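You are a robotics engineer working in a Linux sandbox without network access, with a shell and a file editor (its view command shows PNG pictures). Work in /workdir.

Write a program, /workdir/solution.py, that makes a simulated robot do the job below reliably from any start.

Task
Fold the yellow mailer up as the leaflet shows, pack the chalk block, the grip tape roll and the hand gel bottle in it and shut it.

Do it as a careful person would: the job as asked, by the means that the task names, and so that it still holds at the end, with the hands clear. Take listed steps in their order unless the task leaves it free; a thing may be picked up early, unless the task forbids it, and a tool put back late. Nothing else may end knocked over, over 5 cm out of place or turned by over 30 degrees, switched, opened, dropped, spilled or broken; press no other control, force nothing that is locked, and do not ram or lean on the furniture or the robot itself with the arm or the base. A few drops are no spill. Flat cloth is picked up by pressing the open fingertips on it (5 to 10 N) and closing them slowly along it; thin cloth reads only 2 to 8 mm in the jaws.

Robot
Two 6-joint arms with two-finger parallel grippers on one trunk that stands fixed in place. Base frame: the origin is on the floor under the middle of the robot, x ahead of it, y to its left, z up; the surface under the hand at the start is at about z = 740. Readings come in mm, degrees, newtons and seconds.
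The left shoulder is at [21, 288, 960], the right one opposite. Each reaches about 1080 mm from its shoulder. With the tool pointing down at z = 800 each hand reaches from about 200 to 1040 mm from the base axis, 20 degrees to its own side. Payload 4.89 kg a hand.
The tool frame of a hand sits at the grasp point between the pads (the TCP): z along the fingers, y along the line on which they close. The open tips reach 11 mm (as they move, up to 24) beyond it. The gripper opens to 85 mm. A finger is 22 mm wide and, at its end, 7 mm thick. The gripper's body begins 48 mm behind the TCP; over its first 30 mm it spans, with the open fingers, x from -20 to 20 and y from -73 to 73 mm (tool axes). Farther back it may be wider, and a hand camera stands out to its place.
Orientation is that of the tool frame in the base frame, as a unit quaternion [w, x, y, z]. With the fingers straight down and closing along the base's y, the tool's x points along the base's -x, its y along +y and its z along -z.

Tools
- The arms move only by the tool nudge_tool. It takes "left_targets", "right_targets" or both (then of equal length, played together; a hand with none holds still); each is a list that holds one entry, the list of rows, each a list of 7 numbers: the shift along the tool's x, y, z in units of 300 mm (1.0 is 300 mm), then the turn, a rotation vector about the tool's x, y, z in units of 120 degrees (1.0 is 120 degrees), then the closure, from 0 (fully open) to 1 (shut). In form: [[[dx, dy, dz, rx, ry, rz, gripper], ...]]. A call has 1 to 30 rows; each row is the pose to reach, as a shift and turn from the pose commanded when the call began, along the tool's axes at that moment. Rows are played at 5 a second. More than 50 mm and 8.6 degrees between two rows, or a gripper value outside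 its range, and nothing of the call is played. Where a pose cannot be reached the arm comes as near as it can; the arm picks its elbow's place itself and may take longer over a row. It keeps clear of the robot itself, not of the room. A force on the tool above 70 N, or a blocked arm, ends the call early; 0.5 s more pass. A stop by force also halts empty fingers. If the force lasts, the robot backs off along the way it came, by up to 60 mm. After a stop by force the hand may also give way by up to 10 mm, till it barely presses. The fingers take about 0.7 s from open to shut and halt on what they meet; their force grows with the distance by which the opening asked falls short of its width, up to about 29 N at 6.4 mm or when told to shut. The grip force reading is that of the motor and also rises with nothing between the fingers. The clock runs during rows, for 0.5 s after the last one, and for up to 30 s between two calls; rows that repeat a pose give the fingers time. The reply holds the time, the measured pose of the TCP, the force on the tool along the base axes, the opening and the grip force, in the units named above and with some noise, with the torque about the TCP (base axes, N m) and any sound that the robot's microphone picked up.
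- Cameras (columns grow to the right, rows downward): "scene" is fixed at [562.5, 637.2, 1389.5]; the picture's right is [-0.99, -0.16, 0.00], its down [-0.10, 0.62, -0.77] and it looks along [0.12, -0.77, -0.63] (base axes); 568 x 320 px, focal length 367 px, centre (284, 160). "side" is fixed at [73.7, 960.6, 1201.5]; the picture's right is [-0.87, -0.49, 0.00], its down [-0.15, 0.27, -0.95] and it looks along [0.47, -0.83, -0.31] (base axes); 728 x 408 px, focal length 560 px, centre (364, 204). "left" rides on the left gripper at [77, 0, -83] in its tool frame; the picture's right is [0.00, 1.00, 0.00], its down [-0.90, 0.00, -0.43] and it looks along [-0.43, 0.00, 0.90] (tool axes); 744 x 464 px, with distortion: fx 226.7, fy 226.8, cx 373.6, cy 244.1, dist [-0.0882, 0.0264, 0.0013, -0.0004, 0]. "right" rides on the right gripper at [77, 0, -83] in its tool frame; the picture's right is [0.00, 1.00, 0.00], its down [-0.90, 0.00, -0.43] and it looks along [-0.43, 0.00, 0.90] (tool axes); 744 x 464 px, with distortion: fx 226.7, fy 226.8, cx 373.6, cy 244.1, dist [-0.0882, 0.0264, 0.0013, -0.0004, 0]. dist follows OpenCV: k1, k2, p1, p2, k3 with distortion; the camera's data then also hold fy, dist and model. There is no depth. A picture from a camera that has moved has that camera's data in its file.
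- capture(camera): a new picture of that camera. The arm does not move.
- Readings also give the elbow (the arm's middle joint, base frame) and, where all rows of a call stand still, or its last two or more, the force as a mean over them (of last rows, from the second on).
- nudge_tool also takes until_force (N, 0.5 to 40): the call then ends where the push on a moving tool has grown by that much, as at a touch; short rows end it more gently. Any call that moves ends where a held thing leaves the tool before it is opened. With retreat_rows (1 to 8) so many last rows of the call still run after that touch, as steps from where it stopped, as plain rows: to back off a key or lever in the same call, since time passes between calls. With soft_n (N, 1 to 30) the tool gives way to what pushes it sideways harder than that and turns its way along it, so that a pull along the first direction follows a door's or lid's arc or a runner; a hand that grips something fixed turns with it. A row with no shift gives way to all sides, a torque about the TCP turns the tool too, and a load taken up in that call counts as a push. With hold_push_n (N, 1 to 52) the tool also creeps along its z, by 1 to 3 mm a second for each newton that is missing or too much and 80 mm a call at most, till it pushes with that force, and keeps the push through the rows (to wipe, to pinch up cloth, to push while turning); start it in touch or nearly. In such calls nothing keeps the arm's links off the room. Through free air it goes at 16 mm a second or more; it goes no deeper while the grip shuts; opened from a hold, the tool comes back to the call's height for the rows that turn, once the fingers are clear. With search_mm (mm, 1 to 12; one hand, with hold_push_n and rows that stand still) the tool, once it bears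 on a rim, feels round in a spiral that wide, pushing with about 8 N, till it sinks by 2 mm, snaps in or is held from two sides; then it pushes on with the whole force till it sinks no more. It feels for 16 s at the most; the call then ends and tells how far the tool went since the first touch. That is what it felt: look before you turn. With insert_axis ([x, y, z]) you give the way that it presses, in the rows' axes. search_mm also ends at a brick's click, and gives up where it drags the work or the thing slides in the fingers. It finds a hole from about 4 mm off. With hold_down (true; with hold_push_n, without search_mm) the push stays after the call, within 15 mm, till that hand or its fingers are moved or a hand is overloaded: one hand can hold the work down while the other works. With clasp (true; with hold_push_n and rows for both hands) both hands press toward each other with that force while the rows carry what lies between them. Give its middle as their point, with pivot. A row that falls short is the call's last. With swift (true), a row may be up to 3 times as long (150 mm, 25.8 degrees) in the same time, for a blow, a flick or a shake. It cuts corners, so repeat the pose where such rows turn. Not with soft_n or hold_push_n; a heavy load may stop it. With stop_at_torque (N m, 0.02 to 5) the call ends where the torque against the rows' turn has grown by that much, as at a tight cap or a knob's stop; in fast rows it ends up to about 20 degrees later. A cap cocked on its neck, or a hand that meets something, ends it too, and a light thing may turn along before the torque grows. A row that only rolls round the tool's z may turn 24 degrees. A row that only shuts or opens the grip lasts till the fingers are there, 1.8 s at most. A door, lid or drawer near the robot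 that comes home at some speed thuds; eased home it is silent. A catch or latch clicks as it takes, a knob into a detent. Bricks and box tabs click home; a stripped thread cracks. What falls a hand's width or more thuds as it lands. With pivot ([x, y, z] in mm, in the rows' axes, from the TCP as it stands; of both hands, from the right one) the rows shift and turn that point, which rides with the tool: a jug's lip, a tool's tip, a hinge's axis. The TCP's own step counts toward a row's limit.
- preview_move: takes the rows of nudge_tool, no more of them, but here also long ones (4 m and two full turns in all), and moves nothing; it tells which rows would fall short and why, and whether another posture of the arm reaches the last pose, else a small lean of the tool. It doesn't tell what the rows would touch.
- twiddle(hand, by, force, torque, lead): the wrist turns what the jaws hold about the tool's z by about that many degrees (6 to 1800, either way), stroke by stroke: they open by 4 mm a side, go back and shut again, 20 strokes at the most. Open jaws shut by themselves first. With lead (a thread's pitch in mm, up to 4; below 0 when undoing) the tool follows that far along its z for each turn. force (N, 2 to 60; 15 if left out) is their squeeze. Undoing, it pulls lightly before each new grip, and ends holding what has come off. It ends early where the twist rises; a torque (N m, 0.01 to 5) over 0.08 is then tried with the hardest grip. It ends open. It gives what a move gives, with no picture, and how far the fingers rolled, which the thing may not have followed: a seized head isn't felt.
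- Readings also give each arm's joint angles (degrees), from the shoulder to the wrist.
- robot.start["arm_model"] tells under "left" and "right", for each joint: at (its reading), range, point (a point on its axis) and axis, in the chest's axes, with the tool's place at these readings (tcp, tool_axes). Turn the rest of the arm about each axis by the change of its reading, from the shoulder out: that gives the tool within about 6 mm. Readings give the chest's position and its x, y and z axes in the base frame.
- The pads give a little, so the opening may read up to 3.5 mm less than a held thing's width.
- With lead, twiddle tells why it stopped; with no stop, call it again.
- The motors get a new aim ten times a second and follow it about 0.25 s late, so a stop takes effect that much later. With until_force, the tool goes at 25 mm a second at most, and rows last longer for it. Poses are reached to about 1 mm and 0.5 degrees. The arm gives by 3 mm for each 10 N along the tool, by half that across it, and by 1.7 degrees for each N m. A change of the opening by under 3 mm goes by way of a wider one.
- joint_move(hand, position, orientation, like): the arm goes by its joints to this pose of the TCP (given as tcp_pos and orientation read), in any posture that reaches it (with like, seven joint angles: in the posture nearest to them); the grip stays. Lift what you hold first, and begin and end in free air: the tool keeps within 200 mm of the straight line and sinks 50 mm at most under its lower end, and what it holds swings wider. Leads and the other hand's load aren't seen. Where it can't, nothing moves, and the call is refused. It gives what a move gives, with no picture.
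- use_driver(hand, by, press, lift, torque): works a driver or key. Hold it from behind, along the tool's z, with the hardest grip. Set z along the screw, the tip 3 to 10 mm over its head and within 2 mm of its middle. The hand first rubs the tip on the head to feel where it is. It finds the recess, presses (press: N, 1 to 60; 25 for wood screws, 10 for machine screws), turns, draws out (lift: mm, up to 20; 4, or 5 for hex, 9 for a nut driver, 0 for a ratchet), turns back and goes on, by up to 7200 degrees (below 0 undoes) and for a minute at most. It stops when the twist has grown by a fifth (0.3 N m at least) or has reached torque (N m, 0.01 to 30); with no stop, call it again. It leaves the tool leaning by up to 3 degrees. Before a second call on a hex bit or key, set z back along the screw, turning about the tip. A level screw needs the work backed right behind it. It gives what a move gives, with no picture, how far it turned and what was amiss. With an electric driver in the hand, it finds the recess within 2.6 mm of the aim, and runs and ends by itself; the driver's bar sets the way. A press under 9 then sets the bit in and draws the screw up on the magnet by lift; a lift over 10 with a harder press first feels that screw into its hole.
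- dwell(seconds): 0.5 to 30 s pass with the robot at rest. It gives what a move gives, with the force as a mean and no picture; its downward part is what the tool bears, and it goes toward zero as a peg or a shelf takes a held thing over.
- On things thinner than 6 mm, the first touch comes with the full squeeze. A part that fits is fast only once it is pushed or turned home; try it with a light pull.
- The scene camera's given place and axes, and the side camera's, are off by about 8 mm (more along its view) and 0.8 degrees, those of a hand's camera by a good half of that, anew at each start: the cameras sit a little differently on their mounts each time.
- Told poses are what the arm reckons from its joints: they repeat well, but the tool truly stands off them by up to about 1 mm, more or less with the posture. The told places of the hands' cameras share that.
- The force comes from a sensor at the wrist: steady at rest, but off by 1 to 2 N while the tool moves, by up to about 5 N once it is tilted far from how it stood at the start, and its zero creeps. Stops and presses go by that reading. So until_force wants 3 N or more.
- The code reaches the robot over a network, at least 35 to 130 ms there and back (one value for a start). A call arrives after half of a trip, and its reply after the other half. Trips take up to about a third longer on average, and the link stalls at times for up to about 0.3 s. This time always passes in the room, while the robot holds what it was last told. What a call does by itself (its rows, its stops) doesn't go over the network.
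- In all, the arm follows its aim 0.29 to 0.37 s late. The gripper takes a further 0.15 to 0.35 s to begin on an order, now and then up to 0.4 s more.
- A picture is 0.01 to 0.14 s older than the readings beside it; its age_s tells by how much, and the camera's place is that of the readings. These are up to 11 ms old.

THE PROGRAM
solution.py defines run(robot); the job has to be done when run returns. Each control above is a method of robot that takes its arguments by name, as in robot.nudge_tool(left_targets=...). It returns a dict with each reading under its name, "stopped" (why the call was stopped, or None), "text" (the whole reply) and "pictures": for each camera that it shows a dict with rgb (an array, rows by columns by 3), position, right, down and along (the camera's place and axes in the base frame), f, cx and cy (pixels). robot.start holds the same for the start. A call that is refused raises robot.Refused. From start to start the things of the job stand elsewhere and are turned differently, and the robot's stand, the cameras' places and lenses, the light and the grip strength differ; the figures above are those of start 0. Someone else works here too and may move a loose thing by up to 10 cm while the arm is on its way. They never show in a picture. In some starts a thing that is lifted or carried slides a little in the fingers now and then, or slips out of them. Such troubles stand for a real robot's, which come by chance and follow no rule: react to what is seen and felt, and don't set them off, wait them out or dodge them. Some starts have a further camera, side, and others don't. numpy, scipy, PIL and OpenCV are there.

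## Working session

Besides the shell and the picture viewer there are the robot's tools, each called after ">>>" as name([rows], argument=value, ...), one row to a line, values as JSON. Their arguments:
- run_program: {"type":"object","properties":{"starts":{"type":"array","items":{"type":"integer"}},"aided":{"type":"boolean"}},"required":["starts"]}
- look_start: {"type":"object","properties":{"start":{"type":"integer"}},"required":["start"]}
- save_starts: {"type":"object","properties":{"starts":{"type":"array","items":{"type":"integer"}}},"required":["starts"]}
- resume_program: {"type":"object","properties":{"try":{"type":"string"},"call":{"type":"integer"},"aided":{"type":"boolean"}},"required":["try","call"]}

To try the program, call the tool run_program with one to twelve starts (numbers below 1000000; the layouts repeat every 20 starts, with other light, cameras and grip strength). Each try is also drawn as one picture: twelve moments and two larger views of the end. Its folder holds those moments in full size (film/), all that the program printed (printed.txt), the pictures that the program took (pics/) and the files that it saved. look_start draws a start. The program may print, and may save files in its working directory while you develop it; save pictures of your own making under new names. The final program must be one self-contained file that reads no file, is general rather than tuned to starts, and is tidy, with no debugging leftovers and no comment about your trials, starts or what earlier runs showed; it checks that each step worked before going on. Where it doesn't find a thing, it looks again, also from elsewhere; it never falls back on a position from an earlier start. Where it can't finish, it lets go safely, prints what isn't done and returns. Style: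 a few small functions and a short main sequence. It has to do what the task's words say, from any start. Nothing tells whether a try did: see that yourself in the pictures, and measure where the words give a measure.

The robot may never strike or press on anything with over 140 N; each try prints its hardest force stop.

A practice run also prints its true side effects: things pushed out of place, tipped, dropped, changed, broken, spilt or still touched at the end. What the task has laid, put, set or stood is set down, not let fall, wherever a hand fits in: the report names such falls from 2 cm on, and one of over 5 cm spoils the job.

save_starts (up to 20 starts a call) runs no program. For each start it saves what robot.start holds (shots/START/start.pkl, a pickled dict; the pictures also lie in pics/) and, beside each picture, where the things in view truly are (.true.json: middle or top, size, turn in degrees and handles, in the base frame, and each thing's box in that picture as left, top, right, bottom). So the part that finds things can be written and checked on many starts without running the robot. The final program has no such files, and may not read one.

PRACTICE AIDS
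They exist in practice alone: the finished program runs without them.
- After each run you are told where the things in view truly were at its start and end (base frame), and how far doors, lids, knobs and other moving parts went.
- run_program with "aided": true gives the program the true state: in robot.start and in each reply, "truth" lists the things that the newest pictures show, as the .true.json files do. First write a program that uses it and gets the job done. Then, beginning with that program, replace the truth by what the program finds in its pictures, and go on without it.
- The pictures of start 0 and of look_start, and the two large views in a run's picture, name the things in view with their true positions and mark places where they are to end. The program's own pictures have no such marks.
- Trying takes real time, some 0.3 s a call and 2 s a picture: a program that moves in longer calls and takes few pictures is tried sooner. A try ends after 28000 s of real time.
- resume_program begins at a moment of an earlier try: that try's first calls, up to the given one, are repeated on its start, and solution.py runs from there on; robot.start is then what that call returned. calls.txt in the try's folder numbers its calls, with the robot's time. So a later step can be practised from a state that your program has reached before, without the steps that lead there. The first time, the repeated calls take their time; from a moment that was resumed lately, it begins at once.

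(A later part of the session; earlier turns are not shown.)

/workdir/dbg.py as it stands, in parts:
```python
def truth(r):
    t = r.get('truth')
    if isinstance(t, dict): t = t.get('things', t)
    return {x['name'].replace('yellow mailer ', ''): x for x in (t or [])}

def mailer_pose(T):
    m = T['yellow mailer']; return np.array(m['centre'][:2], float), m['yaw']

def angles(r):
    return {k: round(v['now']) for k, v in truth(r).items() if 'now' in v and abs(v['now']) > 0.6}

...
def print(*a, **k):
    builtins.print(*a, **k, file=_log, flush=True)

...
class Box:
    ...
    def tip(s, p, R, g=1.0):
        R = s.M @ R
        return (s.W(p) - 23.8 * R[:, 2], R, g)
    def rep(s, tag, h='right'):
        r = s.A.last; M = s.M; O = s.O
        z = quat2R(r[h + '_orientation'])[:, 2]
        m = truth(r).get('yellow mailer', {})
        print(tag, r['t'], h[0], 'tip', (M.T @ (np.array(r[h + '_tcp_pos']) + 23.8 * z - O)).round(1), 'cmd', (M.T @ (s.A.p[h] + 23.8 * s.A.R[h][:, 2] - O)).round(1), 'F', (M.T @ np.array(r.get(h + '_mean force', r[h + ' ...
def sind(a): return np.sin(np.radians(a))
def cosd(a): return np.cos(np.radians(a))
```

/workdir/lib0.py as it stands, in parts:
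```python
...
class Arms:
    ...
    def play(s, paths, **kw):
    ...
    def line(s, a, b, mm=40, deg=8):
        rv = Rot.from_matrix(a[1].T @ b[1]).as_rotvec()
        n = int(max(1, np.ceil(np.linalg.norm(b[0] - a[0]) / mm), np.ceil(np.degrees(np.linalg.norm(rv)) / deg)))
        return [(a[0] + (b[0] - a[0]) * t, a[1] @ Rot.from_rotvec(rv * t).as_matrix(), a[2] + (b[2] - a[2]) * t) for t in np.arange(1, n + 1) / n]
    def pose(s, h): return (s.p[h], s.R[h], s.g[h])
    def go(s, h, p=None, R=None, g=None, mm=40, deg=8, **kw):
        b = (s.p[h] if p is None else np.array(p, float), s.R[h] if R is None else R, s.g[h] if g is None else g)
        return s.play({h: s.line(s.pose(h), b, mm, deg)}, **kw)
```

```bash
cd /workdir && cat geo.py && cat tmp/c1.py && cat e3.py e5.py
```

```text
"""offline kinematics and clearance checks"""
import numpy as np, pickle, cv2
from scipy.spatial.transform import Rotation as Rot
from scipy.spatial import cKDTree
from scipy.optimize import least_squares
S0 = pickle.load(open('/workdir/shots/0/start.pkl', 'rb'))
def rot(ax, deg): return Rot.from_rotvec(np.asarray(ax, float) * np.radians(deg)).as_matrix()
def fk(h, q):
    m = S0['arm_model'][h]; R = np.eye(3); t = np.zeros(3); pts = []; axs = []
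    for i in range(7):
        p = np.array(m['point'][i]); a = np.array(m['axis'][i])
        pts.append(R @ p + t); axs.append(R @ a)
        if i == 2: continue
        Ri = rot(a / np.linalg.norm(a), q[i] - m['at'][i]); t = t + R @ (p - Ri @ p); R = R @ Ri
    o = np.array([0, 0, 960.])
    return R @ np.array(m['tcp']) + t + o, R @ np.array(m['tool_axes']).T, np.array(pts) + o, np.array(axs)
def ik(h, p, R, q0=None):
    m = S0['arm_model'][h]; q0 = np.array(m['at'] if q0 is None else q0, float); idx = [0, 1, 3, 4, 5, 6]
    def f(x):
        q = q0.copy(); q[idx] = x; pp, RR, _, _ = fk(h, q)
        return np.r_[pp - p, 200 * Rot.from_matrix(RR.T @ R).as_rotvec()]
    lo = np.array(m['range'])[idx, 0]; hi = np.array(m['range'])[idx, 1]
    r = least_squares(f, np.clip(q0[idx], lo + .1, hi - .1), bounds=(lo, hi), xtol=1e-5, ftol=1e-5, max_nfev=40); q = q0.copy(); q[idx] = r.x
    return q, np.linalg.norm(r.fun)
def boxpts(lo, hi, d=4):
    ax = [np.linspace(a, b, max(2, int(abs(b - a) / d) + 1)) for a, b in zip(lo, hi)]
    G = np.stack(np.meshgrid(*ax, indexing='ij'), -1); m = np.ones(G.shape[:3], bool); m[1:-1, 1:-1, 1:-1] = False
    return G[m]
def linkpts(a, b, r, xw):
    a = np.array(a); b = np.array(b); out = []
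    for t in np.linspace(0, 1, 12):
        c = a + (b - a) * t
        for an in np.arange(0, 360, 45):
            for x in np.linspace(-xw, xw, 5): out.append([x, c[0] + r * np.cos(np.radians(an)), c[1] + r * np.sin(np.radians(an))])
    return np.array(out)
def cyl(r, z0, z1):
    return np.array([[r * np.cos(a), r * np.sin(a), z] for a in np.linspace(0, 6.28, 28) for z in np.linspace(z0, z1, int(abs(z1 - z0) / 8) + 2)])
_c = {}
def gripper(w):
    w = round(w)
    if w in _c: return _c[w]
    y = w / 2 + 7.4; z = -77.7 + np.sqrt(57.5 ** 2 - (y - 13.2) ** 2); tip = z + 44.4
    an = np.arctan2(37, 44) - np.arctan2(y - 13.2, z + 77.7); d = np.array([30.6 + 31.5 * np.cos(an) + 3.8 * np.sin(an), -83.7 + 31.5 * np.sin(an) - 3.8 * np.cos(an)])
    P = {}
    for s, n in ((1, '+'), (-1, '-')):
        M = np.array([1, s, 1])
        P['tip' + n] = np.vstack([boxpts((-11, w / 2, tip - 37.5), (11, w / 2 + 7, tip), 3), boxpts((-11, w / 2 + 7, tip - 40), (11, w / 2 + 12.7, tip - 4), 3)]) * M
        P['link' + n] = np.vstack([linkpts((y, z), (y + 18, z - 6.5), 6, 13.5), linkpts((y + 18, z - 6.5), d, 6, 13.5), linkpts(d, (30.6, -83.7), 7, 12), linkpts((y, z), (13.2, -77.7), 6, 19.5)]) * M
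    P['body'] = np.vstack([boxpts((-20, -40, -95), (20, 40, -60), 6), boxpts((-32, -42, -115), (32, 42, -78), 6), cyl(38, -142, -110)])
    P['cam'] = np.vstack([boxpts((-16, -22, -28), (16, 22, 2), 5) @ rot([0, 1, 0], -25.5).T + [77, 0, -83], boxpts((35, -12, -135), (80, 12, -110), 6)])
    P['wrist'] = cyl(42, -295, -142)
    _c[w] = P; return P
def seg(a, b, r):
    a = np.array(a); b = np.array(b); z = (b - a) / np.linalg.norm(b - a); x = np.cross(z, [0.3, 0.5, 0.8]); x /= np.linalg.norm(x); y = np.cross(z, x)
    return np.array([a + (b - a) * t + r * (np.cos(an) * x + np.sin(an) * y) for t in np.linspace(0, 1, int(np.linalg.norm(b - a) / 15) + 2) for an in np.linspace(0, 6.28, 16)])
def armpts(h, q):
    _, _, p, a = fk(h, q); u = p[5] - p[4]; u /= np.linalg.norm(u); v = p[6] - p[5]; v = v - (v @ a[6]) * a[6]; v /= np.linalg.norm(v)
    return {'w2': np.vstack([seg(p[5] - 55 * v, p[5] + 100 * v, 42)]), 'w1': seg(p[4] - 55 * u, p[5], 42), 'fore': seg(p[3] + 0 * u, p[4], 42)}
def mir(P): return [(-x, y) for x, y in P][::-1]
def sym(P): return list(P) + mir(P)
EAR = [(94.8, 62), (146, 62), (149, 65), (149, 96), (123, 109.5), (94.8, 111.5)]
WING = [(86.5, 116), (96, 118.5), (106, 126), (118, 141), (132, 166), (132, 205), (86.5, 221)]
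PAN = {'base': (None, None, None, sym([(98.3, -59), (98.3, 59)])),
       'front': ('base', (0, -59), (-1, 0), sym([(94.8, -114), (94.8, -59)])),
       'back': ('base', (0, 59), (1, 0), sym([(94.8, 59), (94.8, 114.3)])),
       'lid': ('back', (0, 114.3), (1, 0), sym([(86.5, 114.3), (86.5, 228.8)])),
       'tuck': ('lid', (0, 228.8), (1, 0), sym([(83, 228.8), (83, 258), (77, 272), (64, 277)]))}
for n, s in (('R', 1), ('L', -1)):
    f = (lambda P: P) if s > 0 else mir
    PAN['fear' + n] = ('front', (s * 94.8, 0), (0, -s), f([(x, -y) for x, y in EAR][::-1]))
    PAN['bear' + n] = ('back', (s * 94.8, 0), (0, -s), f(EAR))
    PAN['outer' + n] = ('base', (s * 98.3, 0), (0, -s), f([(98.3, -60.5), (153.3, -60.5), (153.3, 60.5), (98.3, 60.5)]))
    PAN['top' + n] = ('outer' + n, (s * 153.3, 0), (0, -s), f([(153.3, -57), (160, -57), (160, 57), (153.3, 57)]))
    PAN['inner' + n] = ('top' + n, (s * 160, 0), (0, -s), f([(160, -57), (214, -54), (214, 54), (160, 57)]))
    PAN['wing' + n] = ('lid', (s * 86.5, 0), (0, -s), f(WING))
def panel_frames(ang):
    F = {}
    for n, (par, piv, ax, _) in PAN.items():
        if par is None: F[n] = (np.eye(3), np.zeros(3)); continue
        R0, t0 = F[par]; p = np.array([*piv, 1.4]); Ri = rot([*ax, 0], ang.get(n, 0)); F[n] = (R0 @ Ri, t0 + R0 @ (p - Ri @ p))
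    return F
def polydist(P, poly):
    poly = np.array(poly); d = np.full(len(P), 1e9); ins = np.ones(len(P), bool)
    for a, b in zip(poly, np.roll(poly, -1, 0)):
        e = b - a; t = np.clip((P - a) @ e / (e @ e), 0, 1); d = np.minimum(d, np.linalg.norm(P - a - t[:, None] * e, axis=1))
        ins &= (e[0] * (P[:, 1] - a[1]) - e[1] * (P[:, 0] - a[0])) >= 0
    return np.where(ins, 0, d)
def clear(parts, ang):
    out = {}
    for n, (R, t) in panel_frames(ang).items():
        for k, P in parts.items():
            Q = (P - t) @ R; out[k, n] = np.hypot(polydist(Q[:, :2], PAN[n][3]), np.maximum(0, abs(Q[:, 2] - 1.4) - 1.4)).min()
    return out
def place(pose):
    p, R, g = pose; return {k: P @ R.T + p for k, P in gripper(85 * (1 - g)).items()}
def check(steps, centre=(560, 120), yaw=-90, lim=8, draw=None, arm=True, view=(-60, 25)):
    """steps: list of (tag, {hand: pose in the mailer frame}, angles)"""
    M = rot([0, 0, 1], yaw); O = np.array([*centre, 740.]); q = {'left': None, 'right': None}; tiles = []
    for tag, hands, ang in steps:
        line = str(tag); allp = {}
        for h, pose in hands.items():
            parts = place(pose)
            if arm:
                q[h], err = ik(h, O + M @ pose[0], M @ pose[1], q[h])
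                parts.update({k: (P - O) @ M for k, P in armpts(h, q[h]).items()})
                line += ' | %s q%s%s' % (h[0], q[h][[3, 4, 5, 6]].round().astype(int), ' UNREACH %.0f' % err if err > 1 else '')
            else: line += ' | ' + h[0]
            allp[h] = parts
            c = clear(parts, ang); line += ''.join(' %s/%s:%.0f' % (k + (v,)) for k, v in c.items() if v < (lim if k[0][:3] != 'tip' else 3))
            line += ''.join(' %s/z:%.0f' % (k, P[:, 2].min()) for k, P in parts.items() if k[:3] != 'tip' and P[:, 2].min() < (35 if k[:4] == 'link' else 55))
        if len(allp) == 2:
            best = min((cKDTree(a).query(b)[0].min(), ka, kb) for ka, a in allp['left'].items() for kb, b in allp['right'].items())
            line += ' || hands %.0f %s %s' % best
        print(line)
        if draw: tiles.append(render(allp, ang, str(tag), view))
    if draw:
        while len(tiles) % 4: tiles.append(tiles[0] * 0)
        cv2.imwrite(draw, np.vstack([np.hstack(tiles[i:i + 4]) for i in range(0, len(tiles), 4)]))
def render(allp, ang, tag, view, s=0.9):
    az, el = np.radians(view); d = np.array([np.cos(az) * np.cos(el), np.sin(az) * np.cos(el), np.sin(el)]); r = np.array([-np.sin(az), np.cos(az), 0]); u = np.cross(d, r)
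    im = np.full((360, 440, 3), 255, np.uint8); pr = lambda P: np.stack([220 + s * P @ r, 280 - s * P @ u], -1)
    for n, (R, t) in panel_frames(ang).items():
        P = np.array([(x, y, 1.4) for x, y in PAN[n][3]]) @ R.T + t; cv2.polylines(im, [pr(P).astype(np.int32)], True, (0, 140, 220), 1, cv2.LINE_AA)
    for h, parts in allp.items():
        for k, P in parts.items():
            uv = pr(P).astype(int); m = (uv[:, 0] >= 0) & (uv[:, 0] < 440) & (uv[:, 1] >= 0) & (uv[:, 1] < 360)
            im[uv[m, 1], uv[m, 0]] = (0, 150, 0) if k == 'cam' else ((200, 0, 0) if h == 'left' else (0, 0, 200))
    cv2.putText(im, tag, (5, 15), 0, .5, (0, 0, 0)); return im
import sys; sys.path.insert(0,'/workdir')
from geo import *
def sind(a): return np.sin(np.radians(a))
def cosd(a): return np.cos(np.radians(a))
def tool(cam, lx=0, ly=0):
    """vertical tool with camera azimuth cam, then leaned so the wrist goes toward (lx,ly) degrees"""
    R=np.column_stack([[cosd(cam),sind(cam),0],[sind(cam),-cosd(cam),0],[0,0,-1]])
    return Rot.from_rotvec(np.radians([-ly,lx,0])).as_matrix()@R
def tip(p,R,g=1.): return (np.array(p,float)-23.8*R[:,2],R,g)
if __name__=='__main__':
  for name,hold in (('a',tip((88,-15,9),tool(0,55,0))),('b',tip((88,-15,9),tool(-45,45,-20))),('c',tip((88,-15,9),tool(-90,45,-20))),('d',tip((88,-15,9),tool(180,40,-15))),('e',tip((88,-15,9),tool(-135,42,-20)))):
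    print(name)
    steps=[]
    for th in (0,90,110,125,140):
        r=218 if th<=90 else 48
        steps.append((th,{'right':hold,'left':tip((-45,59+r*cosd(th)+12,r*sind(th)+1),tool(90))},{'back':th,'front':0}))
    check(steps,(600,100))
def run(robot):
    A = Arms(robot)
    B = Box(A, *mailer_pose(truth(robot.start)))
    RL = frame([sind(30), 0, -cosd(30)], [-1, 0, 0])
    RR = frame([0, sind(45), -cosd(45)], [1, 0, 0])
    A.play({'left': A.line(A.pose('left'), B.tip((-50, 20, 20), RL)), 'right': A.line(A.pose('right'), B.tip((60, -170, 80), RR))})
    A.play({'left': [A.pose('left')] * 3}); B.rep('free', 'left')
    A.play({'left': A.line(A.pose('left'), B.tip((-50, 20, 0), RL), 6) + [B.tip((-50, 20, 0), RL)] * 3}); B.rep('L', 'left')
    for y in (15, 10, 5, 0):
        A.play({'left': [B.tip((-50, y, 0), RL)] * 4}); B.rep('drag', 'left')
    B.set(*mailer_pose(truth(A.last)))
    A.play({'left': [(A.p['left'] - [0, 0, 3], A.R['left'], 1.0)] * 3}); B.rep('L', 'left')
    def arc(th, r=44): return B.tip((60, -59 - r * cosd(th) - 5, r * sind(th) - 5), RR)
    A.play({'right': A.line(A.pose('right'), B.tip((60, -150, -18), RR))})
    A.play({'right': A.line(A.pose('right'), arc(-15), 10) + [arc(-15)] * 3}); B.rep('under')
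    robot.capture(camera='scene')
    prev = -15
    for th in (-5, 0, 5, 10, 20, 30, 45):
        A.play({'right': [arc(t) for t in np.linspace(prev, th, 3)[1:]] + [arc(th)] * 4}); prev = th; B.rep('arc%d' % th)
    if angles(A.last).get('front wall', 0) < 20: return
    A.play({'right': [arc(t) for t in (30, 15, 0)] + [arc(0)] * 3}); B.rep('back')
    for top in (90, 110, 130, 150):
        A.play({'right': [arc(t) for t in np.arange(10, top + 1, 20)] + [arc(top)] * 4}); B.rep('to%d' % top)
        A.play({'right': [arc(t) for t in np.arange(top, 9, -20)] + [arc(10)] * 3}); B.rep('back')
    A.last = robot.dwell(seconds=5); B.rep('later')
def run(robot):
    A = Arms(robot)
    B = Box(A, [523, 142], -98.3)
    RR = frame([-sind(15), 0, -cosd(15)], [1, 0, 0])
    def arc(e, r=42, z=22):
        # finger centre 9 behind the ear's plane
        u = np.array([cosd(e), sind(e)]); n = np.array([-sind(e), cosd(e)])
        p = np.array([94.8, -59 - z * 0.23]) + r * u - 10 * n
        return B.tip((p[0], p[1], z), RR)
    A.play({'right': A.line(A.pose('right'), arc(-30))})
    def fold(top, hold=0, low=-10):
        A.play({'right': [arc(t) for t in np.arange(low, top, 20)] + [arc(top)] * 3}); B.rep('to%d' % top)
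        if hold: A.last = robot.dwell(seconds=hold); B.rep('held')
        A.play({'right': [arc(t) for t in np.arange(top, low, -20)] + [arc(low)] * 3}); B.rep('back')
    robot.capture(camera='scene')
    fold(90); fold(90); fold(90, 20); fold(130); fold(160); fold(180); fold(200)
    robot.capture(camera='side')
    # push the front wall back out
    A.go('right', A.p['right'] + [0, 0, 70])
    A.play({'right': A.line(A.pose('right'), B.tip((45, -35, 100), RR))})
    A.play({'right': A.line(A.pose('right'), B.tip((45, -35, 35), RR))})
    for y in (-70, -78, -88):
        A.play({'right': A.line(A.pose('right'), B.tip((45, y, 30), RR), 15) + [B.tip((45, y, 30), RR)] * 3}); B.rep('out')
        A.play({'right': A.line(A.pose('right'), B.tip((45, -35, 30), RR), 20) + [B.tip((45, -35, 30), RR)] * 3}); B.rep('back')
```

View /workdir/start0/pics/000_scene.png

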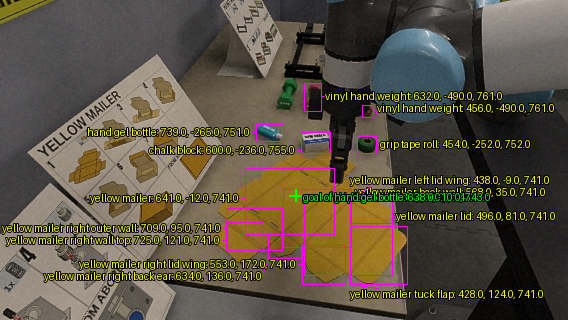

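```bash
cd /workdir && cat e4.py && cat runs/007_start16/log.txt | cut -c1-220 && cat runs/006_start8/log.txt | cut -c1-220
```

```text
def run(robot):
    A = Arms(robot)
    B = Box(A, *mailer_pose(truth(robot.start)))
    def still(h, n=3): A.play({h: [A.pose(h)] * n})
    def drag(name, R, g, low, press, step=5):
        B.set(*mailer_pose(truth(A.last)))
        R = B.M @ R
        P = lambda y, z: (B.W(-10, y, 3 + z) - R @ np.array(low, float), R, g)
        A.play({'left': A.line(A.pose('left'), P(0, 12)) + [P(0, 12)] * 4}); B.rep(name + ' free', 'left')
        A.play({'left': A.line(A.pose('left'), P(0, -press), 5) + [P(0, -press)] * 2}); B.rep(' press', 'left')
        A.play({'left': A.line(A.pose('left'), P(-30, -press), step) + [P(-30, -press)] * 2}); B.rep(' -30', 'left')
        A.play({'left': A.line(A.pose('left'), P(0, -press), step) + [P(0, -press)] * 2 + [P(0, 12)]}); B.rep(' 0', 'left')
    V = frame([0, 0, -1], [0, -1, 0])
    drag('closed vertical', V, 1.0, (0, 0, 23.8), 3)
    drag('open vertical', V, 0.0, (0, 0, 11), 3)
    Rt = Rot.from_rotvec([0, np.radians(15), 0]).as_matrix() @ V
    s = 1 if Rt[2, 1] < 0 else -1
    drag('open tilted15', Rt, 0.0, (0, s * 49, 11), 3)
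    drag('closed tilted15', Rt, 1.0, (0, s * 7, 23.8), 3)
    # edge lift with inner pad
    B.set(*mailer_pose(truth(A.last)))
    RL = frame([sind(30), 0, -cosd(30)], [-1, 0, 0])
    RR = B.M @ frame([0, sind(4), -cosd(4)], [1, 0, 0])
    s = 1 if (B.M.T @ RR)[1, 1] < 0 else -1
    low = np.array([0, s * 42.5, 11.])
    P = lambda y, z: (B.W(55, y, z) - RR @ low, RR, 0.0)
    A.play({'left': A.line(A.pose('left'), B.tip((-65, 10, 20), RL)), 'right': A.line(A.pose('right'), P(-125, 60))})
    A.play({'left': A.line(A.pose('left'), B.tip((-65, 10, -4), RL), 6), 'right': A.line(A.pose('right'), P(-122, 4), 10)}); still('right'); B.rep('hold', 'left'); B.rep('R')
    A.play({'right': [P(-120, 0.3)] * 3}); B.rep('down')
    for y in (-114, -110, -107, -104, -101):
        A.play({'right': [P(y, 0.3)] * 3}); B.rep('push')
        if abs((B.M.T @ A.last['right_mean force'])[1]) > 9: break
    r = -59 - y
    arc = lambda t: P(-59 - 55 * cosd(t) + 55 - r, 0.3 + 55 * sind(t))
    prev = 0
    for th in (6, 12, 20, 35):
        A.play({'right': [arc(t) for t in np.linspace(prev, th, 3)[1:]] + [arc(th)] * 3}); prev = th; B.rep('arc%d' % th); print(A.last['right_grip_width'])
closed vertical free 3.3 l tip [-9.9  0.1 14.9] cmd [-10.  -0.  15.] F [ 0.   0.3 -0.7] {} [622.0, 41.0, 741.0] -72.0 
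 press 5.1 l tip [-9.4  0.6  3.4] cmd [-10.  -0.   0.] F [-1.9 -1.2  6.8] {} [622.0, 41.0, 741.0] -72.0 
 -30 7.4 l tip [ -9.2 -27.9   3.2] cmd [-10. -30.   0.] F [-0.9  3.1  7.4] {} [609.0, 36.0, 741.0] -72.0 
 0 10.0 l tip [-9.8  0.2 14.6] cmd [-10.  -0.  15.] F [-0.3  0.2 -0.6] {} [624.0, 39.0, 741.0] -73.0 
open vertical free 11.7 l tip [-9.4 -0.   1.9] cmd [-10.    0.    2.2] F [-0.3  0.2 -0.5] {} [624.0, 39.0, 742.0] -73.0 
 press 13.5 l tip [-9.4  0.3 -9.7] cmd [-10.    0.  -12.8] F [-1.2 -1.3  6. ] {} [624.0, 39.0, 741.0] -73.0 
 -30 16.0 l tip [ -9.4 -27.9 -10. ] cmd [-10.  -30.  -12.8] F [-0.4  3.3  6.1] {} [604.0, 32.0, 741.0] -72.0 
 0 18.7 l tip [-10.    0.6   1.8] cmd [-10.    0.    2.2] F [ 0.2 -0.4 -0.6] {} [627.0, 39.0, 742.0] -73.0 
open tilted15 free 20.7 l tip [-60.4   0.2  15.5] cmd [-60.6   0.   15.3] F [-0.4  0.4 -1. ] {} [627.0, 39.0, 742.0] -73.0 
 press 22.4 l tip [-59.2   0.2   1.4] cmd [-60.6   0.    0.3] F [0.1 0.2 3.4] {} [627.0, 39.0, 741.0] -73.0 
 -30 25.0 l tip [-60.5 -29.3   1.3] cmd [-60.6 -30.    0.3] F [0.2 1.7 2.4] {} [613.0, 36.0, 741.0] -72.0 
 0 27.7 l tip [-60.2   0.7  15.1] cmd [-60.6   0.   15.3] F [-0.9  0.3 -0.6] {} [627.0, 43.0, 741.0] -73.0 
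closed tilted15 free 29.7 l tip [-16.6   0.2  16.7] cmd [-16.8   0.   16.8] F [-0.5  0.3 -1.1] {} [627.0, 43.0, 741.0] -73.0 
 press 31.4 l tip [-16.7   0.2   4.1] cmd [-16.8   0.    1.8] F [-1.2 -0.7  4.4] {} [627.0, 43.0, 741.0] -73.0 
 -30 34.0 l tip [-15.9 -29.3   3.8] cmd [-16.8 -30.    1.8] F [-0.2  2.6  5.5] {} [614.0, 39.0, 741.0] -73.0 
 0 36.7 l tip [-16.5   0.8  16.5] cmd [-16.8   0.   16.8] F [-0.3  0.6 -0.7] {} [629.0, 44.0, 742.0] -73.0 
hold 43.7 l tip [-64.7  10.8   8.3] cmd [-65.  10.  -4.] F [-2.4 -6.1 29.5] {} [629.0, 44.0, 741.0] -73.0 
R 43.7 r tip [ 55.2 -79.8  -6.2] cmd [ 55.  -78.7  -5.8] F [-0.   1.7  0.5] {} [629.0, 44.0, 741.0] -73.0 
down 45.0 r tip [ 54.8 -77.8  -9.7] cmd [ 55.  -76.7  -9.5] F [0.  1.  0.7] {} [629.0, 44.0, 741.0] -73.0 
push 46.4 r tip [ 55.  -72.2  -9.4] cmd [ 55.  -70.7  -9.5] F [0.1 0.7 0.2] {} [629.0, 44.0, 741.0] -73.0 
push 47.7 r tip [ 55.4 -69.   -9.8] cmd [ 55.  -66.7  -9.5] F [ 1.1 -3.8  1.1] {} [630.0, 44.0, 741.0] -73.0 
push 49.0 r tip [ 55.7 -67.2 -10. ] cmd [ 55.  -63.7  -9.5] F [ 2.9 -6.2  1.9] {} [631.0, 44.0, 741.0] -72.0 
push 50.4 r tip [ 56.4 -64.8 -10.2] cmd [ 55.  -60.7  -9.5] F [ 4.2 -7.6  2.3] {} [633.0, 45.0, 741.0] -71.0 
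push 51.7 r tip [ 56.7 -61.9 -10.3] cmd [ 55.  -57.7  -9.5] F [ 4.8 -8.7  1.5] {} [635.0, 46.0, 741.0] -71.0 
arc6 53.5 r tip [ 56.4 -60.8  -5.5] cmd [ 55.  -57.4  -3.8] F [ 3.7 -6.4 -1.3] {'front wall': 4} [636.0, 46.0, 741.0] -70.0 
85.2
arc12 55.3 r tip [ 55.3 -57.1   1.8] cmd [ 55.  -56.5   1.9] F [-0.7 -0.2 -0.3] {} [636.0, 46.0, 741.0] -70.0 
85.2
arc20 57.1 r tip [ 55.2 -55.5   9.5] cmd [ 55.  -54.4   9.3] F [-0.5  1.1  0.6] {} [636.0, 46.0, 741.0] -70.0 
85.2
arc35 58.8 r tip [ 55.3 -49.   21.9] cmd [ 55.  -47.8  22. ] F [0.3 0.4 0.3] {} [636.0, 46.0, 741.0] -70.0 
85.2
free 4.7 l tip [-50.   20.1  20.3] cmd [-50.  20.  20.] F [ 1.7 -1.2  0.8] {} [533.0, 141.0, 741.0] -99.0 
L 6.8 l tip [-50.2  20.4   8.2] cmd [-50.  20.   0.] F [ 3.5 -6.4 23.4] {} [533.0, 141.0, 741.0] -99.0 
drag 8.3 l tip [-50.8  19.5   8. ] cmd [-50.  15.   0.] F [ 4.1  4.3 20.9] {} [532.0, 142.0, 741.0] -99.0 
drag 9.8 l tip [-51.4  14.4   8.1] cmd [-50.  10.   0.] F [ 1.2  6.3 19.7] {} [529.0, 142.0, 741.0] -99.0 
drag 11.4 l tip [-51.7  10.1   8.2] cmd [-50.   5.   0.] F [-0.6  5.2 20.5] {} [527.0, 142.0, 741.0] -99.0 
drag 12.9 l tip [-51.6   4.6   8.1] cmd [-50.   0.   0.] F [-0.6  5.1 21.3] {} [523.0, 143.0, 741.0] -99.0 
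L 14.2 l tip [-51.1  14.7   8. ] cmd [-49.6  10.2  -3. ] F [ 0.2  5.3 28.7] {} [523.0, 143.0, 741.0] -99.0 
under 17.9 r tip [  60.3 -108.7  -17.2] cmd [  60.  -106.5  -16.4] F [-0.4 -4.3 -1.4] {'front wall': 5} [523.0, 142.0, 741.0] -98.0 
arc-5 19.9 r tip [  60.5 -108.4   -9.4] cmd [  60.  -107.8   -8.8] F [-2.1  0.5 -4.4] {'front wall': 13} [523.0, 142.0, 741.0] -98.0 
arc0 21.9 r tip [  60.5 -108.6   -6.6] cmd [  60. -108.   -5.] F [ 0.2 -0.2 -5. ] {'front wall': 15} [523.0, 142.0, 741.0] -98.0 
arc5 23.8 r tip [  60.4 -108.6   -1.9] cmd [  60.  -107.8   -1.2] F [ 0.7 -1.1 -4. ] {'front wall': 19} [523.0, 142.0, 741.0] -98.0 
arc10 25.7 r tip [  60.2 -107.8    1.8] cmd [  60.  -107.3    2.6] F [-3.1 -0.  -4.6] {'front wall': 23} [523.0, 142.0, 741.0] -98.0 
arc20 27.6 r tip [  59.9 -106.4    9.3] cmd [  60.  -105.3   10. ] F [-0.9 -0.5 -5. ] {'front wall': 30} [523.0, 142.0, 741.0] -98.0 
arc30 29.6 r tip [  60.2 -102.7   16.2] cmd [  60.  -102.1   17. ] F [-1.3 -0.  -4.6] {'front wall': 38} [523.0, 142.0, 741.0] -98.0 
arc45 31.5 r tip [ 60.1 -95.6  25.3] cmd [ 60.  -95.1  26.1] F [-2.1  0.4 -4.8] {'front wall': 50} [523.0, 142.0, 741.0] -98.0 
back 33.4 r tip [  59.9 -108.    -4.7] cmd [  60. -108.   -5.] F [-1.7  1.8  0.4] {'front wall': 23} [523.0, 142.0, 741.0] -98.0 
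to90 36.0 r tip [ 60.1 -65.3  38.6] cmd [ 60. -64.  39.] F [-1.2 -2.7 -2.7] {'front wall': 87} [523.0, 142.0, 741.0] -98.0 
back 38.3 r tip [  60.1 -107.9    2.6] cmd [  60.  -107.3    2.6] F [-1.5  1.2  0.2] {'front wall': 44} [523.0, 142.0, 741.0] -98.0 
to110 41.0 r tip [ 59.8 -50.2  37.4] cmd [ 60.  -49.   36.3] F [-2.5 -2.8  1.4] {'front wall': 107} [523.0, 142.0, 741.0] -98.0 
back 43.5 r tip [  59.7 -108.2    2.7] cmd [  60.  -107.3    2.6] F [-1.7  1.6  0.4] {'front wall': 55} [523.0, 142.0, 741.0] -98.0 
to130 46.5 r tip [ 59.7 -36.8  29.7] cmd [ 60.  -35.7  28.7] F [-3.  -2.5  1.9] {'front wall': 129} [523.0, 142.0, 741.0] -98.0 
back 49.2 r tip [  60.4 -107.7    2.1] cmd [  60.  -107.3    2.6] F [-1.4  1.6  0.4] {'front wall': 67} [523.0, 142.0, 741.0] -98.0 
to150 52.3 r tip [ 59.6 -29.8  22.9] cmd [ 60.  -25.9  17. ] F [ 0.2 -9.6 14.4] {'front wall': 145, 'right front ear': -22, 'left front ear': -22} [523.0, 142.0, 741.0] -98.0 
back 55.3 r tip [  60.  -107.9    2.9] cmd [  60.  -107.3    2.6] F [-1.4  1.7 -0.1] {'front wall': 77, 'right front ear': -7, 'left front ear': -7} [523.0, 142.0, 741.0] -98.0 
later 60.9 r tip [  60.  -107.9    3. ] cmd [  60.  -107.3    2.6] F [-1.3  1.6 -0. ] {'front wall': 77, 'right front ear': -7, 'left front ear': -7} [523.0, 142.0, 741.0] -98.0 
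```

```bash
cd /workdir && python3 -c "
import json,glob
for s in range(20):
    f=glob.glob(f'shots/{s}/**/*scene*.true.json',recursive=True)
    T={}
    for g in glob.glob(f'shots/{s}/**/*.true.json',recursive=True):
        d=json.load(open(g)); d=d.get('things',d) if isinstance(d,dict) else d
        for x in d: T[x['name']]=x
    o=[s]
    for n in ('yellow mailer','chalk block','grip tape roll','hand gel bottle'):
        x=T.get(n); o.append((n[:5],[round(v) for v in x['centre'][:2]],round(x.get('yaw',0))) if x else None)
    print(*o, [n for n in T if 'mailer' not in n and n not in ('chalk block','grip tape roll','hand gel bottle')])
"; nproc; free -g | head -2
```

```text
0 ('yello', [641, -12], 57) ('chalk', [600, -236], -159) ('grip ', [454, -252], 126) ('hand ', [739, -265], 152) ['vinyl hand weight']
1 ('yello', [758, 118], -58) ('chalk', [922, -264], -13) ('grip ', [711, -144], -121) ('hand ', [921, -152], -154) ['vinyl hand weight', 'thumb nut']
2 ('yello', [547, 188], -98) ('chalk', [816, -147], 84) ('grip ', [683, -44], -45) ('hand ', [630, -189], -89) ['vinyl hand weight', 'thumb nut']
3 ('yello', [790, 155], 63) ('chalk', [579, -207], 131) ('grip ', [814, -116], -34) ('hand ', [682, -106], -77) ['vinyl hand weight', 'scrap tray']
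4 ('yello', [629, 134], -81) ('chalk', [645, -215], -115) ('grip ', [811, -24], -62) ('hand ', [804, -195], 62) ['scrap tray', 'vinyl hand weight']
5 ('yello', [736, 240], -84) ('chalk', [644, -88], -65) ('grip ', [768, -119], -16) ('hand ', [888, 3], -40) ['vinyl hand weight', 'thumb nut']
6 ('yello', [828, 114], 48) ('chalk', [656, -95], 155) ('grip ', [812, -188], 163) ('hand ', [639, -203], 40) ['vinyl hand weight', 'thumb nut']
7 ('yello', [773, 244], -67) ('chalk', [679, -101], -19) ('grip ', [877, -146], -88) ('hand ', [858, -49], 30) ['vinyl hand weight', 'thumb nut']
8 ('yello', [533, 141], -99) ('chalk', [615, -193], -151) ('grip ', [647, -72], -41) ('hand ', [784, -107], -82) ['vinyl hand weight']
9 ('yello', [668, 82], -118) ('chalk', [600, -215], 135) ('grip ', [724, -269], 72) ('hand ', [897, -203], 165) ['vinyl hand weight', 'thumb nut']
10 ('yello', [560, 189], -112) ('chalk', [684, -58], -162) ('grip ', [811, -66], -85) ('hand ', [560, -152], -52) ['vinyl hand weight']
11 ('yello', [618, 84], -75) ('chalk', [555, -212], -133) ('grip ', [730, -186], -83) ('hand ', [870, -125], -121) ['vinyl hand weight']
12 ('yello', [762, 132], -75) ('chalk', [907, -31], 33) ('grip ', [799, -197], 82) ('hand ', [950, -199], -48) ['vinyl hand weight']
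13 ('yello', [727, 62], -74) ('chalk', [694, -302], -5) ('grip ', [923, -282], -81) ('hand ', [824, -198], 158) ['vinyl hand weight', 'scrap tray']
14 ('yello', [550, 14], -75) ('chalk', [453, -217], 118) ('grip ', [781, -125], -128) ('hand ', [554, -299], 38) ['vinyl hand weight', 'thumb nut']
15 ('yello', [646, -13], -73) ('chalk', [923, -355], 84) ('grip ', [811, -356], 40) ('hand ', [827, -229], -38) ['vinyl hand weight', 'thumb nut']
16 ('yello', [622, 41], -72) ('chalk', [578, -194], -34) ('grip ', [786, -278], -42) ('hand ', [683, -254], 128) ['vinyl hand weight', 'thumb nut']
17 ('yello', [732, 28], -78) ('chalk', [670, -273], -99) ('grip ', [1002, -115], 145) ('hand ', [855, -244], -176) ['vinyl hand weight']
18 ('yello', [629, 56], -95) ('chalk', [527, -310], 124) ('grip ', [633, -220], -27) ('hand ', [755, -178], 43) ['vinyl hand weight']
19 ('yello', [686, 163], -105) ('chalk', [589, -209], 42) ('grip ', [752, -199], 11) ('hand ', [831, -114], -8) ['vinyl hand weight']
2
               total        used        free      shared  buff/cache   available
Mem:               3           0           3           0           0           3
```

```bash
cd /workdir && grep -rhi -o ".\{0,120\}short.\{0,200\}" runs/*/calls.txt runs/*/printed.txt runs/*/log.txt 2>/dev/null | head -5; head -c 1500 runs/008_start8/calls.txt; echo; ls runs/008_start8 runs/004_start16; cat mk.sh; python3 -c "
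import pickle
s=pickle.load(open('shots/18/start.pkl','rb'))
print(s.keys()); print(s['text'][:1500])"
```

```text
1 3.3 s nudge_tool
2 4.7 s nudge_tool
3 6.8 s nudge_tool
4 8.3 s nudge_tool
5 9.8 s nudge_tool
6 11.4 s nudge_tool
7 12.9 s nudge_tool
8 14.2 s nudge_tool
9 15.6 s nudge_tool
10 17.9 s nudge_tool
11 18.0 s capture
12 19.9 s nudge_tool
13 21.9 s nudge_tool
14 23.8 s nudge_tool
15 25.7 s nudge_tool
16 27.6 s nudge_tool
17 29.6 s nudge_tool
18 31.5 s nudge_tool
19 33.4 s nudge_tool
20 36.0 s nudge_tool
21 38.3 s nudge_tool
22 41.0 s nudge_tool
23 43.5 s nudge_tool
24 46.5 s nudge_tool
25 49.2 s nudge_tool
26 52.3 s nudge_tool
27 55.3 s nudge_tool
28 60.9 s dwell
29 62.8 s nudge_tool
30 62.9 s capture
31 65.2 s nudge_tool
32 67.6 s nudge_tool
33 69.9 s nudge_tool
34 72.2 s nudge_tool
35 74.5 s nudge_tool
36 95.1 s dwell
37 97.5 s nudge_tool
38 100.2 s nudge_tool
39 102.9 s nudge_tool
40 106.1 s nudge_tool
41 109.2 s nudge_tool
42 112.5 s nudge_tool
43 115.8 s nudge_tool
44 119.4 s nudge_tool
45 122.9 s nudge_tool
46 123.0 s capture
47 124.1 s nudge_tool
48 125.5 s nudge_tool
49 126.6 s nudge_tool
50 128.6 s nudge_tool
51 130.3 s nudge_tool
52 132.2 s nudge_tool
53 134.1 s nudge_tool
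54 136.3 s nudge_tool
55 138.2 s nudge_tool

runs/004_start16:
calls.txt
film
film.png
log.txt
pics
printed.txt
solution.py

runs/008_start8:
calls.txt
film
film.png
log.txt
pics
printed.txt
solution.py
#!/bin/bash
cat "$@" > /workdir/solution.py
dict_keys(['stopped', 'text', 't', 'left_tcp_pos', 'left_orientation', 'left_wrist_force', 'left_ft_torque', 'left_grip_width', 'left_grasp_force', 'left_joint angles', 'left_elbow', 'right_tcp_pos', 'right_orientation', 'right_wrist_force', 'right_ft_torque', 'right_grip_width', 'right_grasp_force', 'right_joint angles', 'right_elbow', 'chest position', 'chest axes', 'pictures', 'arm_model'])
t: 0.0
left_tcp_pos: [549.3, 112.3, 1000.5]
left_orientation: [0.001, 0.0, 1.0, -0.001]
left_wrist_force: [0.0, 0.0, 0.0]
left_ft_torque: [0.0, 0.0, 0.0]
left_grip_width: 85.2
left_grasp_force: 0.1
left_joint angles: [18.7, 12.6, 0.0, 97.1, 109.8, 90.0, 18.7]
left_elbow: [146.1, 384.0, 1374.9]
right_tcp_pos: [577.5, -413.5, 1074.9]
right_orientation: [0.0, 0.003, 1.0, 0.002]
right_wrist_force: [0.0, 0.0, 0.0]
right_ft_torque: [0.0, 0.0, 0.0]
right_grip_width: 85.2
right_grasp_force: 0.0
right_joint angles: [-14.3, 1.9, 0.0, 98.1, 99.9, 89.8, -14.1]
right_elbow: [74.9, -417.0, 1385.1]
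chest position: [-0.0, 0.1, 959.9]
chest axes: [[1.0, 0.0, 0.0], [0.0, 1.0, 0.0], [0.0, 0.0, 1.0]]
```

```bash
cd /workdir && cat >> dbg.py <<'EOF'
def tool(cam, lx=0, ly=0):
    R = np.column_stack([[cosd(cam), sind(cam), 0], [sind(cam), -cosd(cam), 0], [0, 0, -1]])
    return Rot.from_rotvec(np.radians([-ly, lx, 0])).as_matrix() @ R
EOF
cat > e6.py <<'EOF'
def run(robot):
    A = Arms(robot)
    B = Box(A, *mailer_pose(truth(robot.start)))
    def still(h, n=3): A.play({h: [A.pose(h)] * n})
    def to(h, pose, mm=40, n=0, **k): A.play({h: A.line(A.pose(h), pose, mm) + [pose] * n}, **k)
    def F(h): return B.M.T @ np.array(A.last[h + '_mean force'])
    # side
    RL = tool(90, -30, 0); RR = tool(0)
    A.play({'left': A.line(A.pose('left'), B.tip((30, 0, 25), RL)), 'right': A.line(A.pose('right'), B.tip((232, 0, 60), RR))})
    A.play({'left': A.line(A.pose('left'), B.tip((30, 0, -3), RL), 8), 'right': A.line(A.pose('right'), B.tip((232, 0, 4), RR), 15)}); still('right'); B.rep('hold', 'left'); B.rep('R')
    F0 = F('right')
    for z in (1.5, 0.5, -0.5):
        to('right', B.tip((232, 0, z), RR), n=3); B.rep('down')
        if F('right')[2] - F0[2] > 0.6: break
    z0 = z + 0.43 * (F('right')[2] - F0[2]); print('z0', z0)
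    for pre in (3.0, 4.0, 5.0):
        to('right', B.tip((232, 0, z0 + 0.1), RR), n=3); F0 = F('right'); B.rep('free')
        x = 227
        while x > 210:
            to('right', B.tip((x, 0, z0 + 0.1), RR), n=3); B.rep('push')
            f = F('right')[0] - F0[0]
            if f > pre - 0.4: break
            x -= 2 if f < 1 else max(0.4, (pre - f) * 0.5)
        r = x - 11 - 98.3; print('r', r)
        arc = lambda t: B.tip((98.3 + 11 + r * cosd(t), 0, z0 + 0.1 + r * sind(t)), RR)
        prev = 0
        for th in (4, 9, 16, 30, 45):
            A.play({'right': [arc(t) for t in np.linspace(prev, th, 3)[1:]] + [arc(th)] * 3}); prev = th; B.rep('arc%d' % th)
            if not angles(A.last): break
        p = A.p['right'] + B.M @ [25, 0, 0]; A.go('right', p); A.go('right', B.tip((232, 0, 30), RR)[0]); B.rep('off')
        if angles(A.last).get('right outer wall', 0) > 8 or angles(A.last).get('left outer wall', 0) > 8: break
    # tuck
    A.play({'left': A.line(A.pose('left'), B.tip((0, 0, 60), RL)), 'right': A.line(A.pose('right'), B.tip((232, 0, 100), RR))})
    RL = tool(-90, -15, 0); RR = tool(0, 20, -30)
    A.play({'left': A.line(A.pose('left'), B.tip((-45, 300, 60), RL)), 'right': A.line(A.pose('right'), B.tip((150, -50, 100), RR))})
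    A.play({'right': A.line(A.pose('right'), B.tip((-10, -95, 30), RR))})
    low = 7 * sind(15)
    A.play({'left': A.line(A.pose('left'), B.tip((-45, 296, 4 + low), RL), 15), 'right': A.line(A.pose('right'), B.tip((-10, -95, -2), RR), 8)}); still('left'); B.rep('hold'); B.rep('L', 'left')
    F0 = F('left')
    for z in (1.5, 0.5, -0.5):
        to('left', B.tip((-45, 296, z + low), RL), n=3); B.rep('down', 'left')
        if F('left')[2] - F0[2] > 0.6: break
    z0 = z + low + 0.43 * (F('left')[2] - F0[2]); print('z0', z0)
    for pre in (2.5, 3.5, 4.5):
        to('left', B.tip((-45, 296, z0 + 0.1), RL), n=3); F0 = F('left'); B.rep('free', 'left')
        y = 290
        while y > 270:
            to('left', B.tip((-45, y, z0 + 0.1), RL), n=3); B.rep('push', 'left')
            f = F('left')[1] - F0[1]
            if f > pre - 0.4: break
            y -= 2 if f < 1 else max(0.4, (pre - f) * 0.5)
        r = y - 11 + 59; print('r', r)
        arc = lambda t: B.tip((-45, -59 + 11 + (r - min(t, 12) / 8) * cosd(t), z0 + 0.1 + (r - min(t, 12) / 8) * sind(t)), RL)
        prev = 0
        for th in (3, 7, 12, 20, 30, 45):
            A.play({'left': [arc(t) for t in np.linspace(prev, th, 4)[1:]] + [arc(th)] * 3}); prev = th; B.rep('arc%d' % th, 'left')
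            if not angles(A.last): break
        p = A.p['left'] + B.M @ [0, 25, 0]; A.go('left', p); A.go('left', B.tip((-45, 296, 30), RL)[0]); B.rep('off', 'left')
        if angles(A.last).get('front wall', 0) > 8: break
    A.go('left', A.p['left'] + [150, 0, 50]); print(A.last['text'])
EOF
./mk.sh lib0.py dbg.py e6.py
```

```text
(no output)
```

>>> run_program(starts=[18], aided=true)

```text
start 18: the program ran to its end; ended at 143 s after 95 calls; force stops 0; side effects: kit box front is still touched; picture: runs/009_start18/film.png
truly, at the start (base frame, mm): yellow mailer middle [629.0, 56.0, 741.0], turned -95.0 degrees; chalk block middle [527.0, -310.0, 755.0], turned 124.0 degrees; yellow mailer inside top [633.0, 55.0, 743.0], turned -95.0 degrees; grip tape roll middle [633.0, -220.0, 752.0], turned -27.0 degrees; hand gel bottle middle [755.0, -178.0, 751.0], turned 43.0 degrees; yellow mailer front wall middle [544.0, 63.0, 741.0], turned to 0.0 degrees (shut 90.0, open 0.0); yellow mailer left front ear middle [555.0, 184.0, 741.0], turned to -0.0 degrees (shut 90.0, open 0.0); yellow mailer left outer wall middle [640.0, 181.0, 741.0], turned to -0.0 degrees (shut 90.0, open 0.0); yellow mailer left wall top middle [643.0, 212.0, 741.0], turned to 0.0 degrees (shut 90.0, open 0.0); yellow mailer left inner wall middle [646.0, 242.0, 741.0], turned to 0.0 degrees (shut 90.0, open 0.0); yellow mailer right front ear middle [534.0, -57.0, 741.0], turned to -0.0 degrees (shut 90.0, open 0.0); yellow mailer back wall middle [716.0, 48.0, 741.0], turned to -0.0 degrees (shut 90.0, open 0.0); yellow mailer left back ear middle [725.0, 169.0, 741.0], turned to 0.0 degrees (shut 90.0, open 0.0); vinyl hand weight middle [594.0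, -490.0, 764.0], turned 0.0 degrees; yellow mailer right outer wall middle [619.0, -70.0, 741.0], turned to -0.0 degrees (shut 90.0, open 0.0); vinyl hand weight middle [506.0, -490.0, 761.0], turned 0.0 degrees
truly, at the end (base frame, mm): yellow mailer middle [633.0, 70.0, 741.0], turned -96.0 degrees; chalk block middle [527.0, -310.0, 755.0], turned 124.0 degrees; yellow mailer inside top [637.0, 70.0, 743.0], turned -96.0 degrees; grip tape roll middle [633.0, -220.0, 752.0], turned -27.0 degrees; hand gel bottle middle [755.0, -178.0, 751.0], turned 43.0 degrees; yellow mailer front wall middle [547.0, 80.0, 741.0], turned to -0.0 degrees (shut 90.0, open 0.0); yellow mailer tuck flap middle [884.0, 43.0, 742.0], turned to 0.0 degrees (shut 90.0, open 0.0); yellow mailer right front ear middle [535.0, -41.0, 742.0], turned to 0.0 degrees (shut 90.0, open 0.0); mailer leaflet middle [1036.0, -36.0, 873.0], turned -96.0 degrees; yellow mailer lid middle [804.0, 52.0, 742.0], turned to 0.0 degrees (shut 90.0, open 0.0); yellow mailer left front ear middle [561.0, 200.0, 742.0], turned to 0.0 degrees (shut 90.0, open 0.0); yellow mailer right outer wall middle [620.0, -55.0, 742.0], turned to 0.1 degrees (shut 90.0, open 0.0); yellow mailer right lid wing middle [793.0, -55.0, 741.0], turned to 0.0 degrees (shut 90.0, open 0.0); yellow mailer left lid wing middle [816.0, 158.0, 742.0], turned to -0.0 degrees (shut 90.0, open 0.0); yellow mailer left outer wall middle [647.0, 196.0, 742.0], turned to -0.0 degrees (shut 90.0, open 0.0); yellow mailer right wall top middle [616.0, -85.0, 742.0], turned to -0.0 degrees (shut 90.0, open 0.0)
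truly, parts that move: yellow mailer front wall turns from 90 (shut) to 0 (open) degrees: 0 at the start, 0 to 0 on the way, -0 at the end; yellow mailer left front ear turns from 90 (shut) to 0 (open) degrees: -0 at the start, -0 to -0 on the way, 0 at the end; yellow mailer left outer wall turns from 90 (shut) to 0 (open) degrees: -0 at the start, -0 to -0 on the way, -0 at the end; yellow mailer left wall top turns from 90 (shut) to 0 (open) degrees: 0 at the start, 0 to 0 on the way, -0 at the end; yellow mailer left inner wall turns from 90 (shut) to 0 (open) degrees: 0 at the start, 0 to 0 on the way, 0 at the end; yellow mailer right front ear turns from 90 (shut) to 0 (open) degrees: -0 at the start, -0 to -0 on the way, 0 at the end; yellow mailer back wall turns from 90 (shut) to 0 (open) degrees: -0 at the start, -0 to -0 on the way, -0 at the end; yellow mailer left back ear turns from 90 (shut) to 0 (open) degrees: 0 at the start, 0 to 0 on the way, 0 at the end
```

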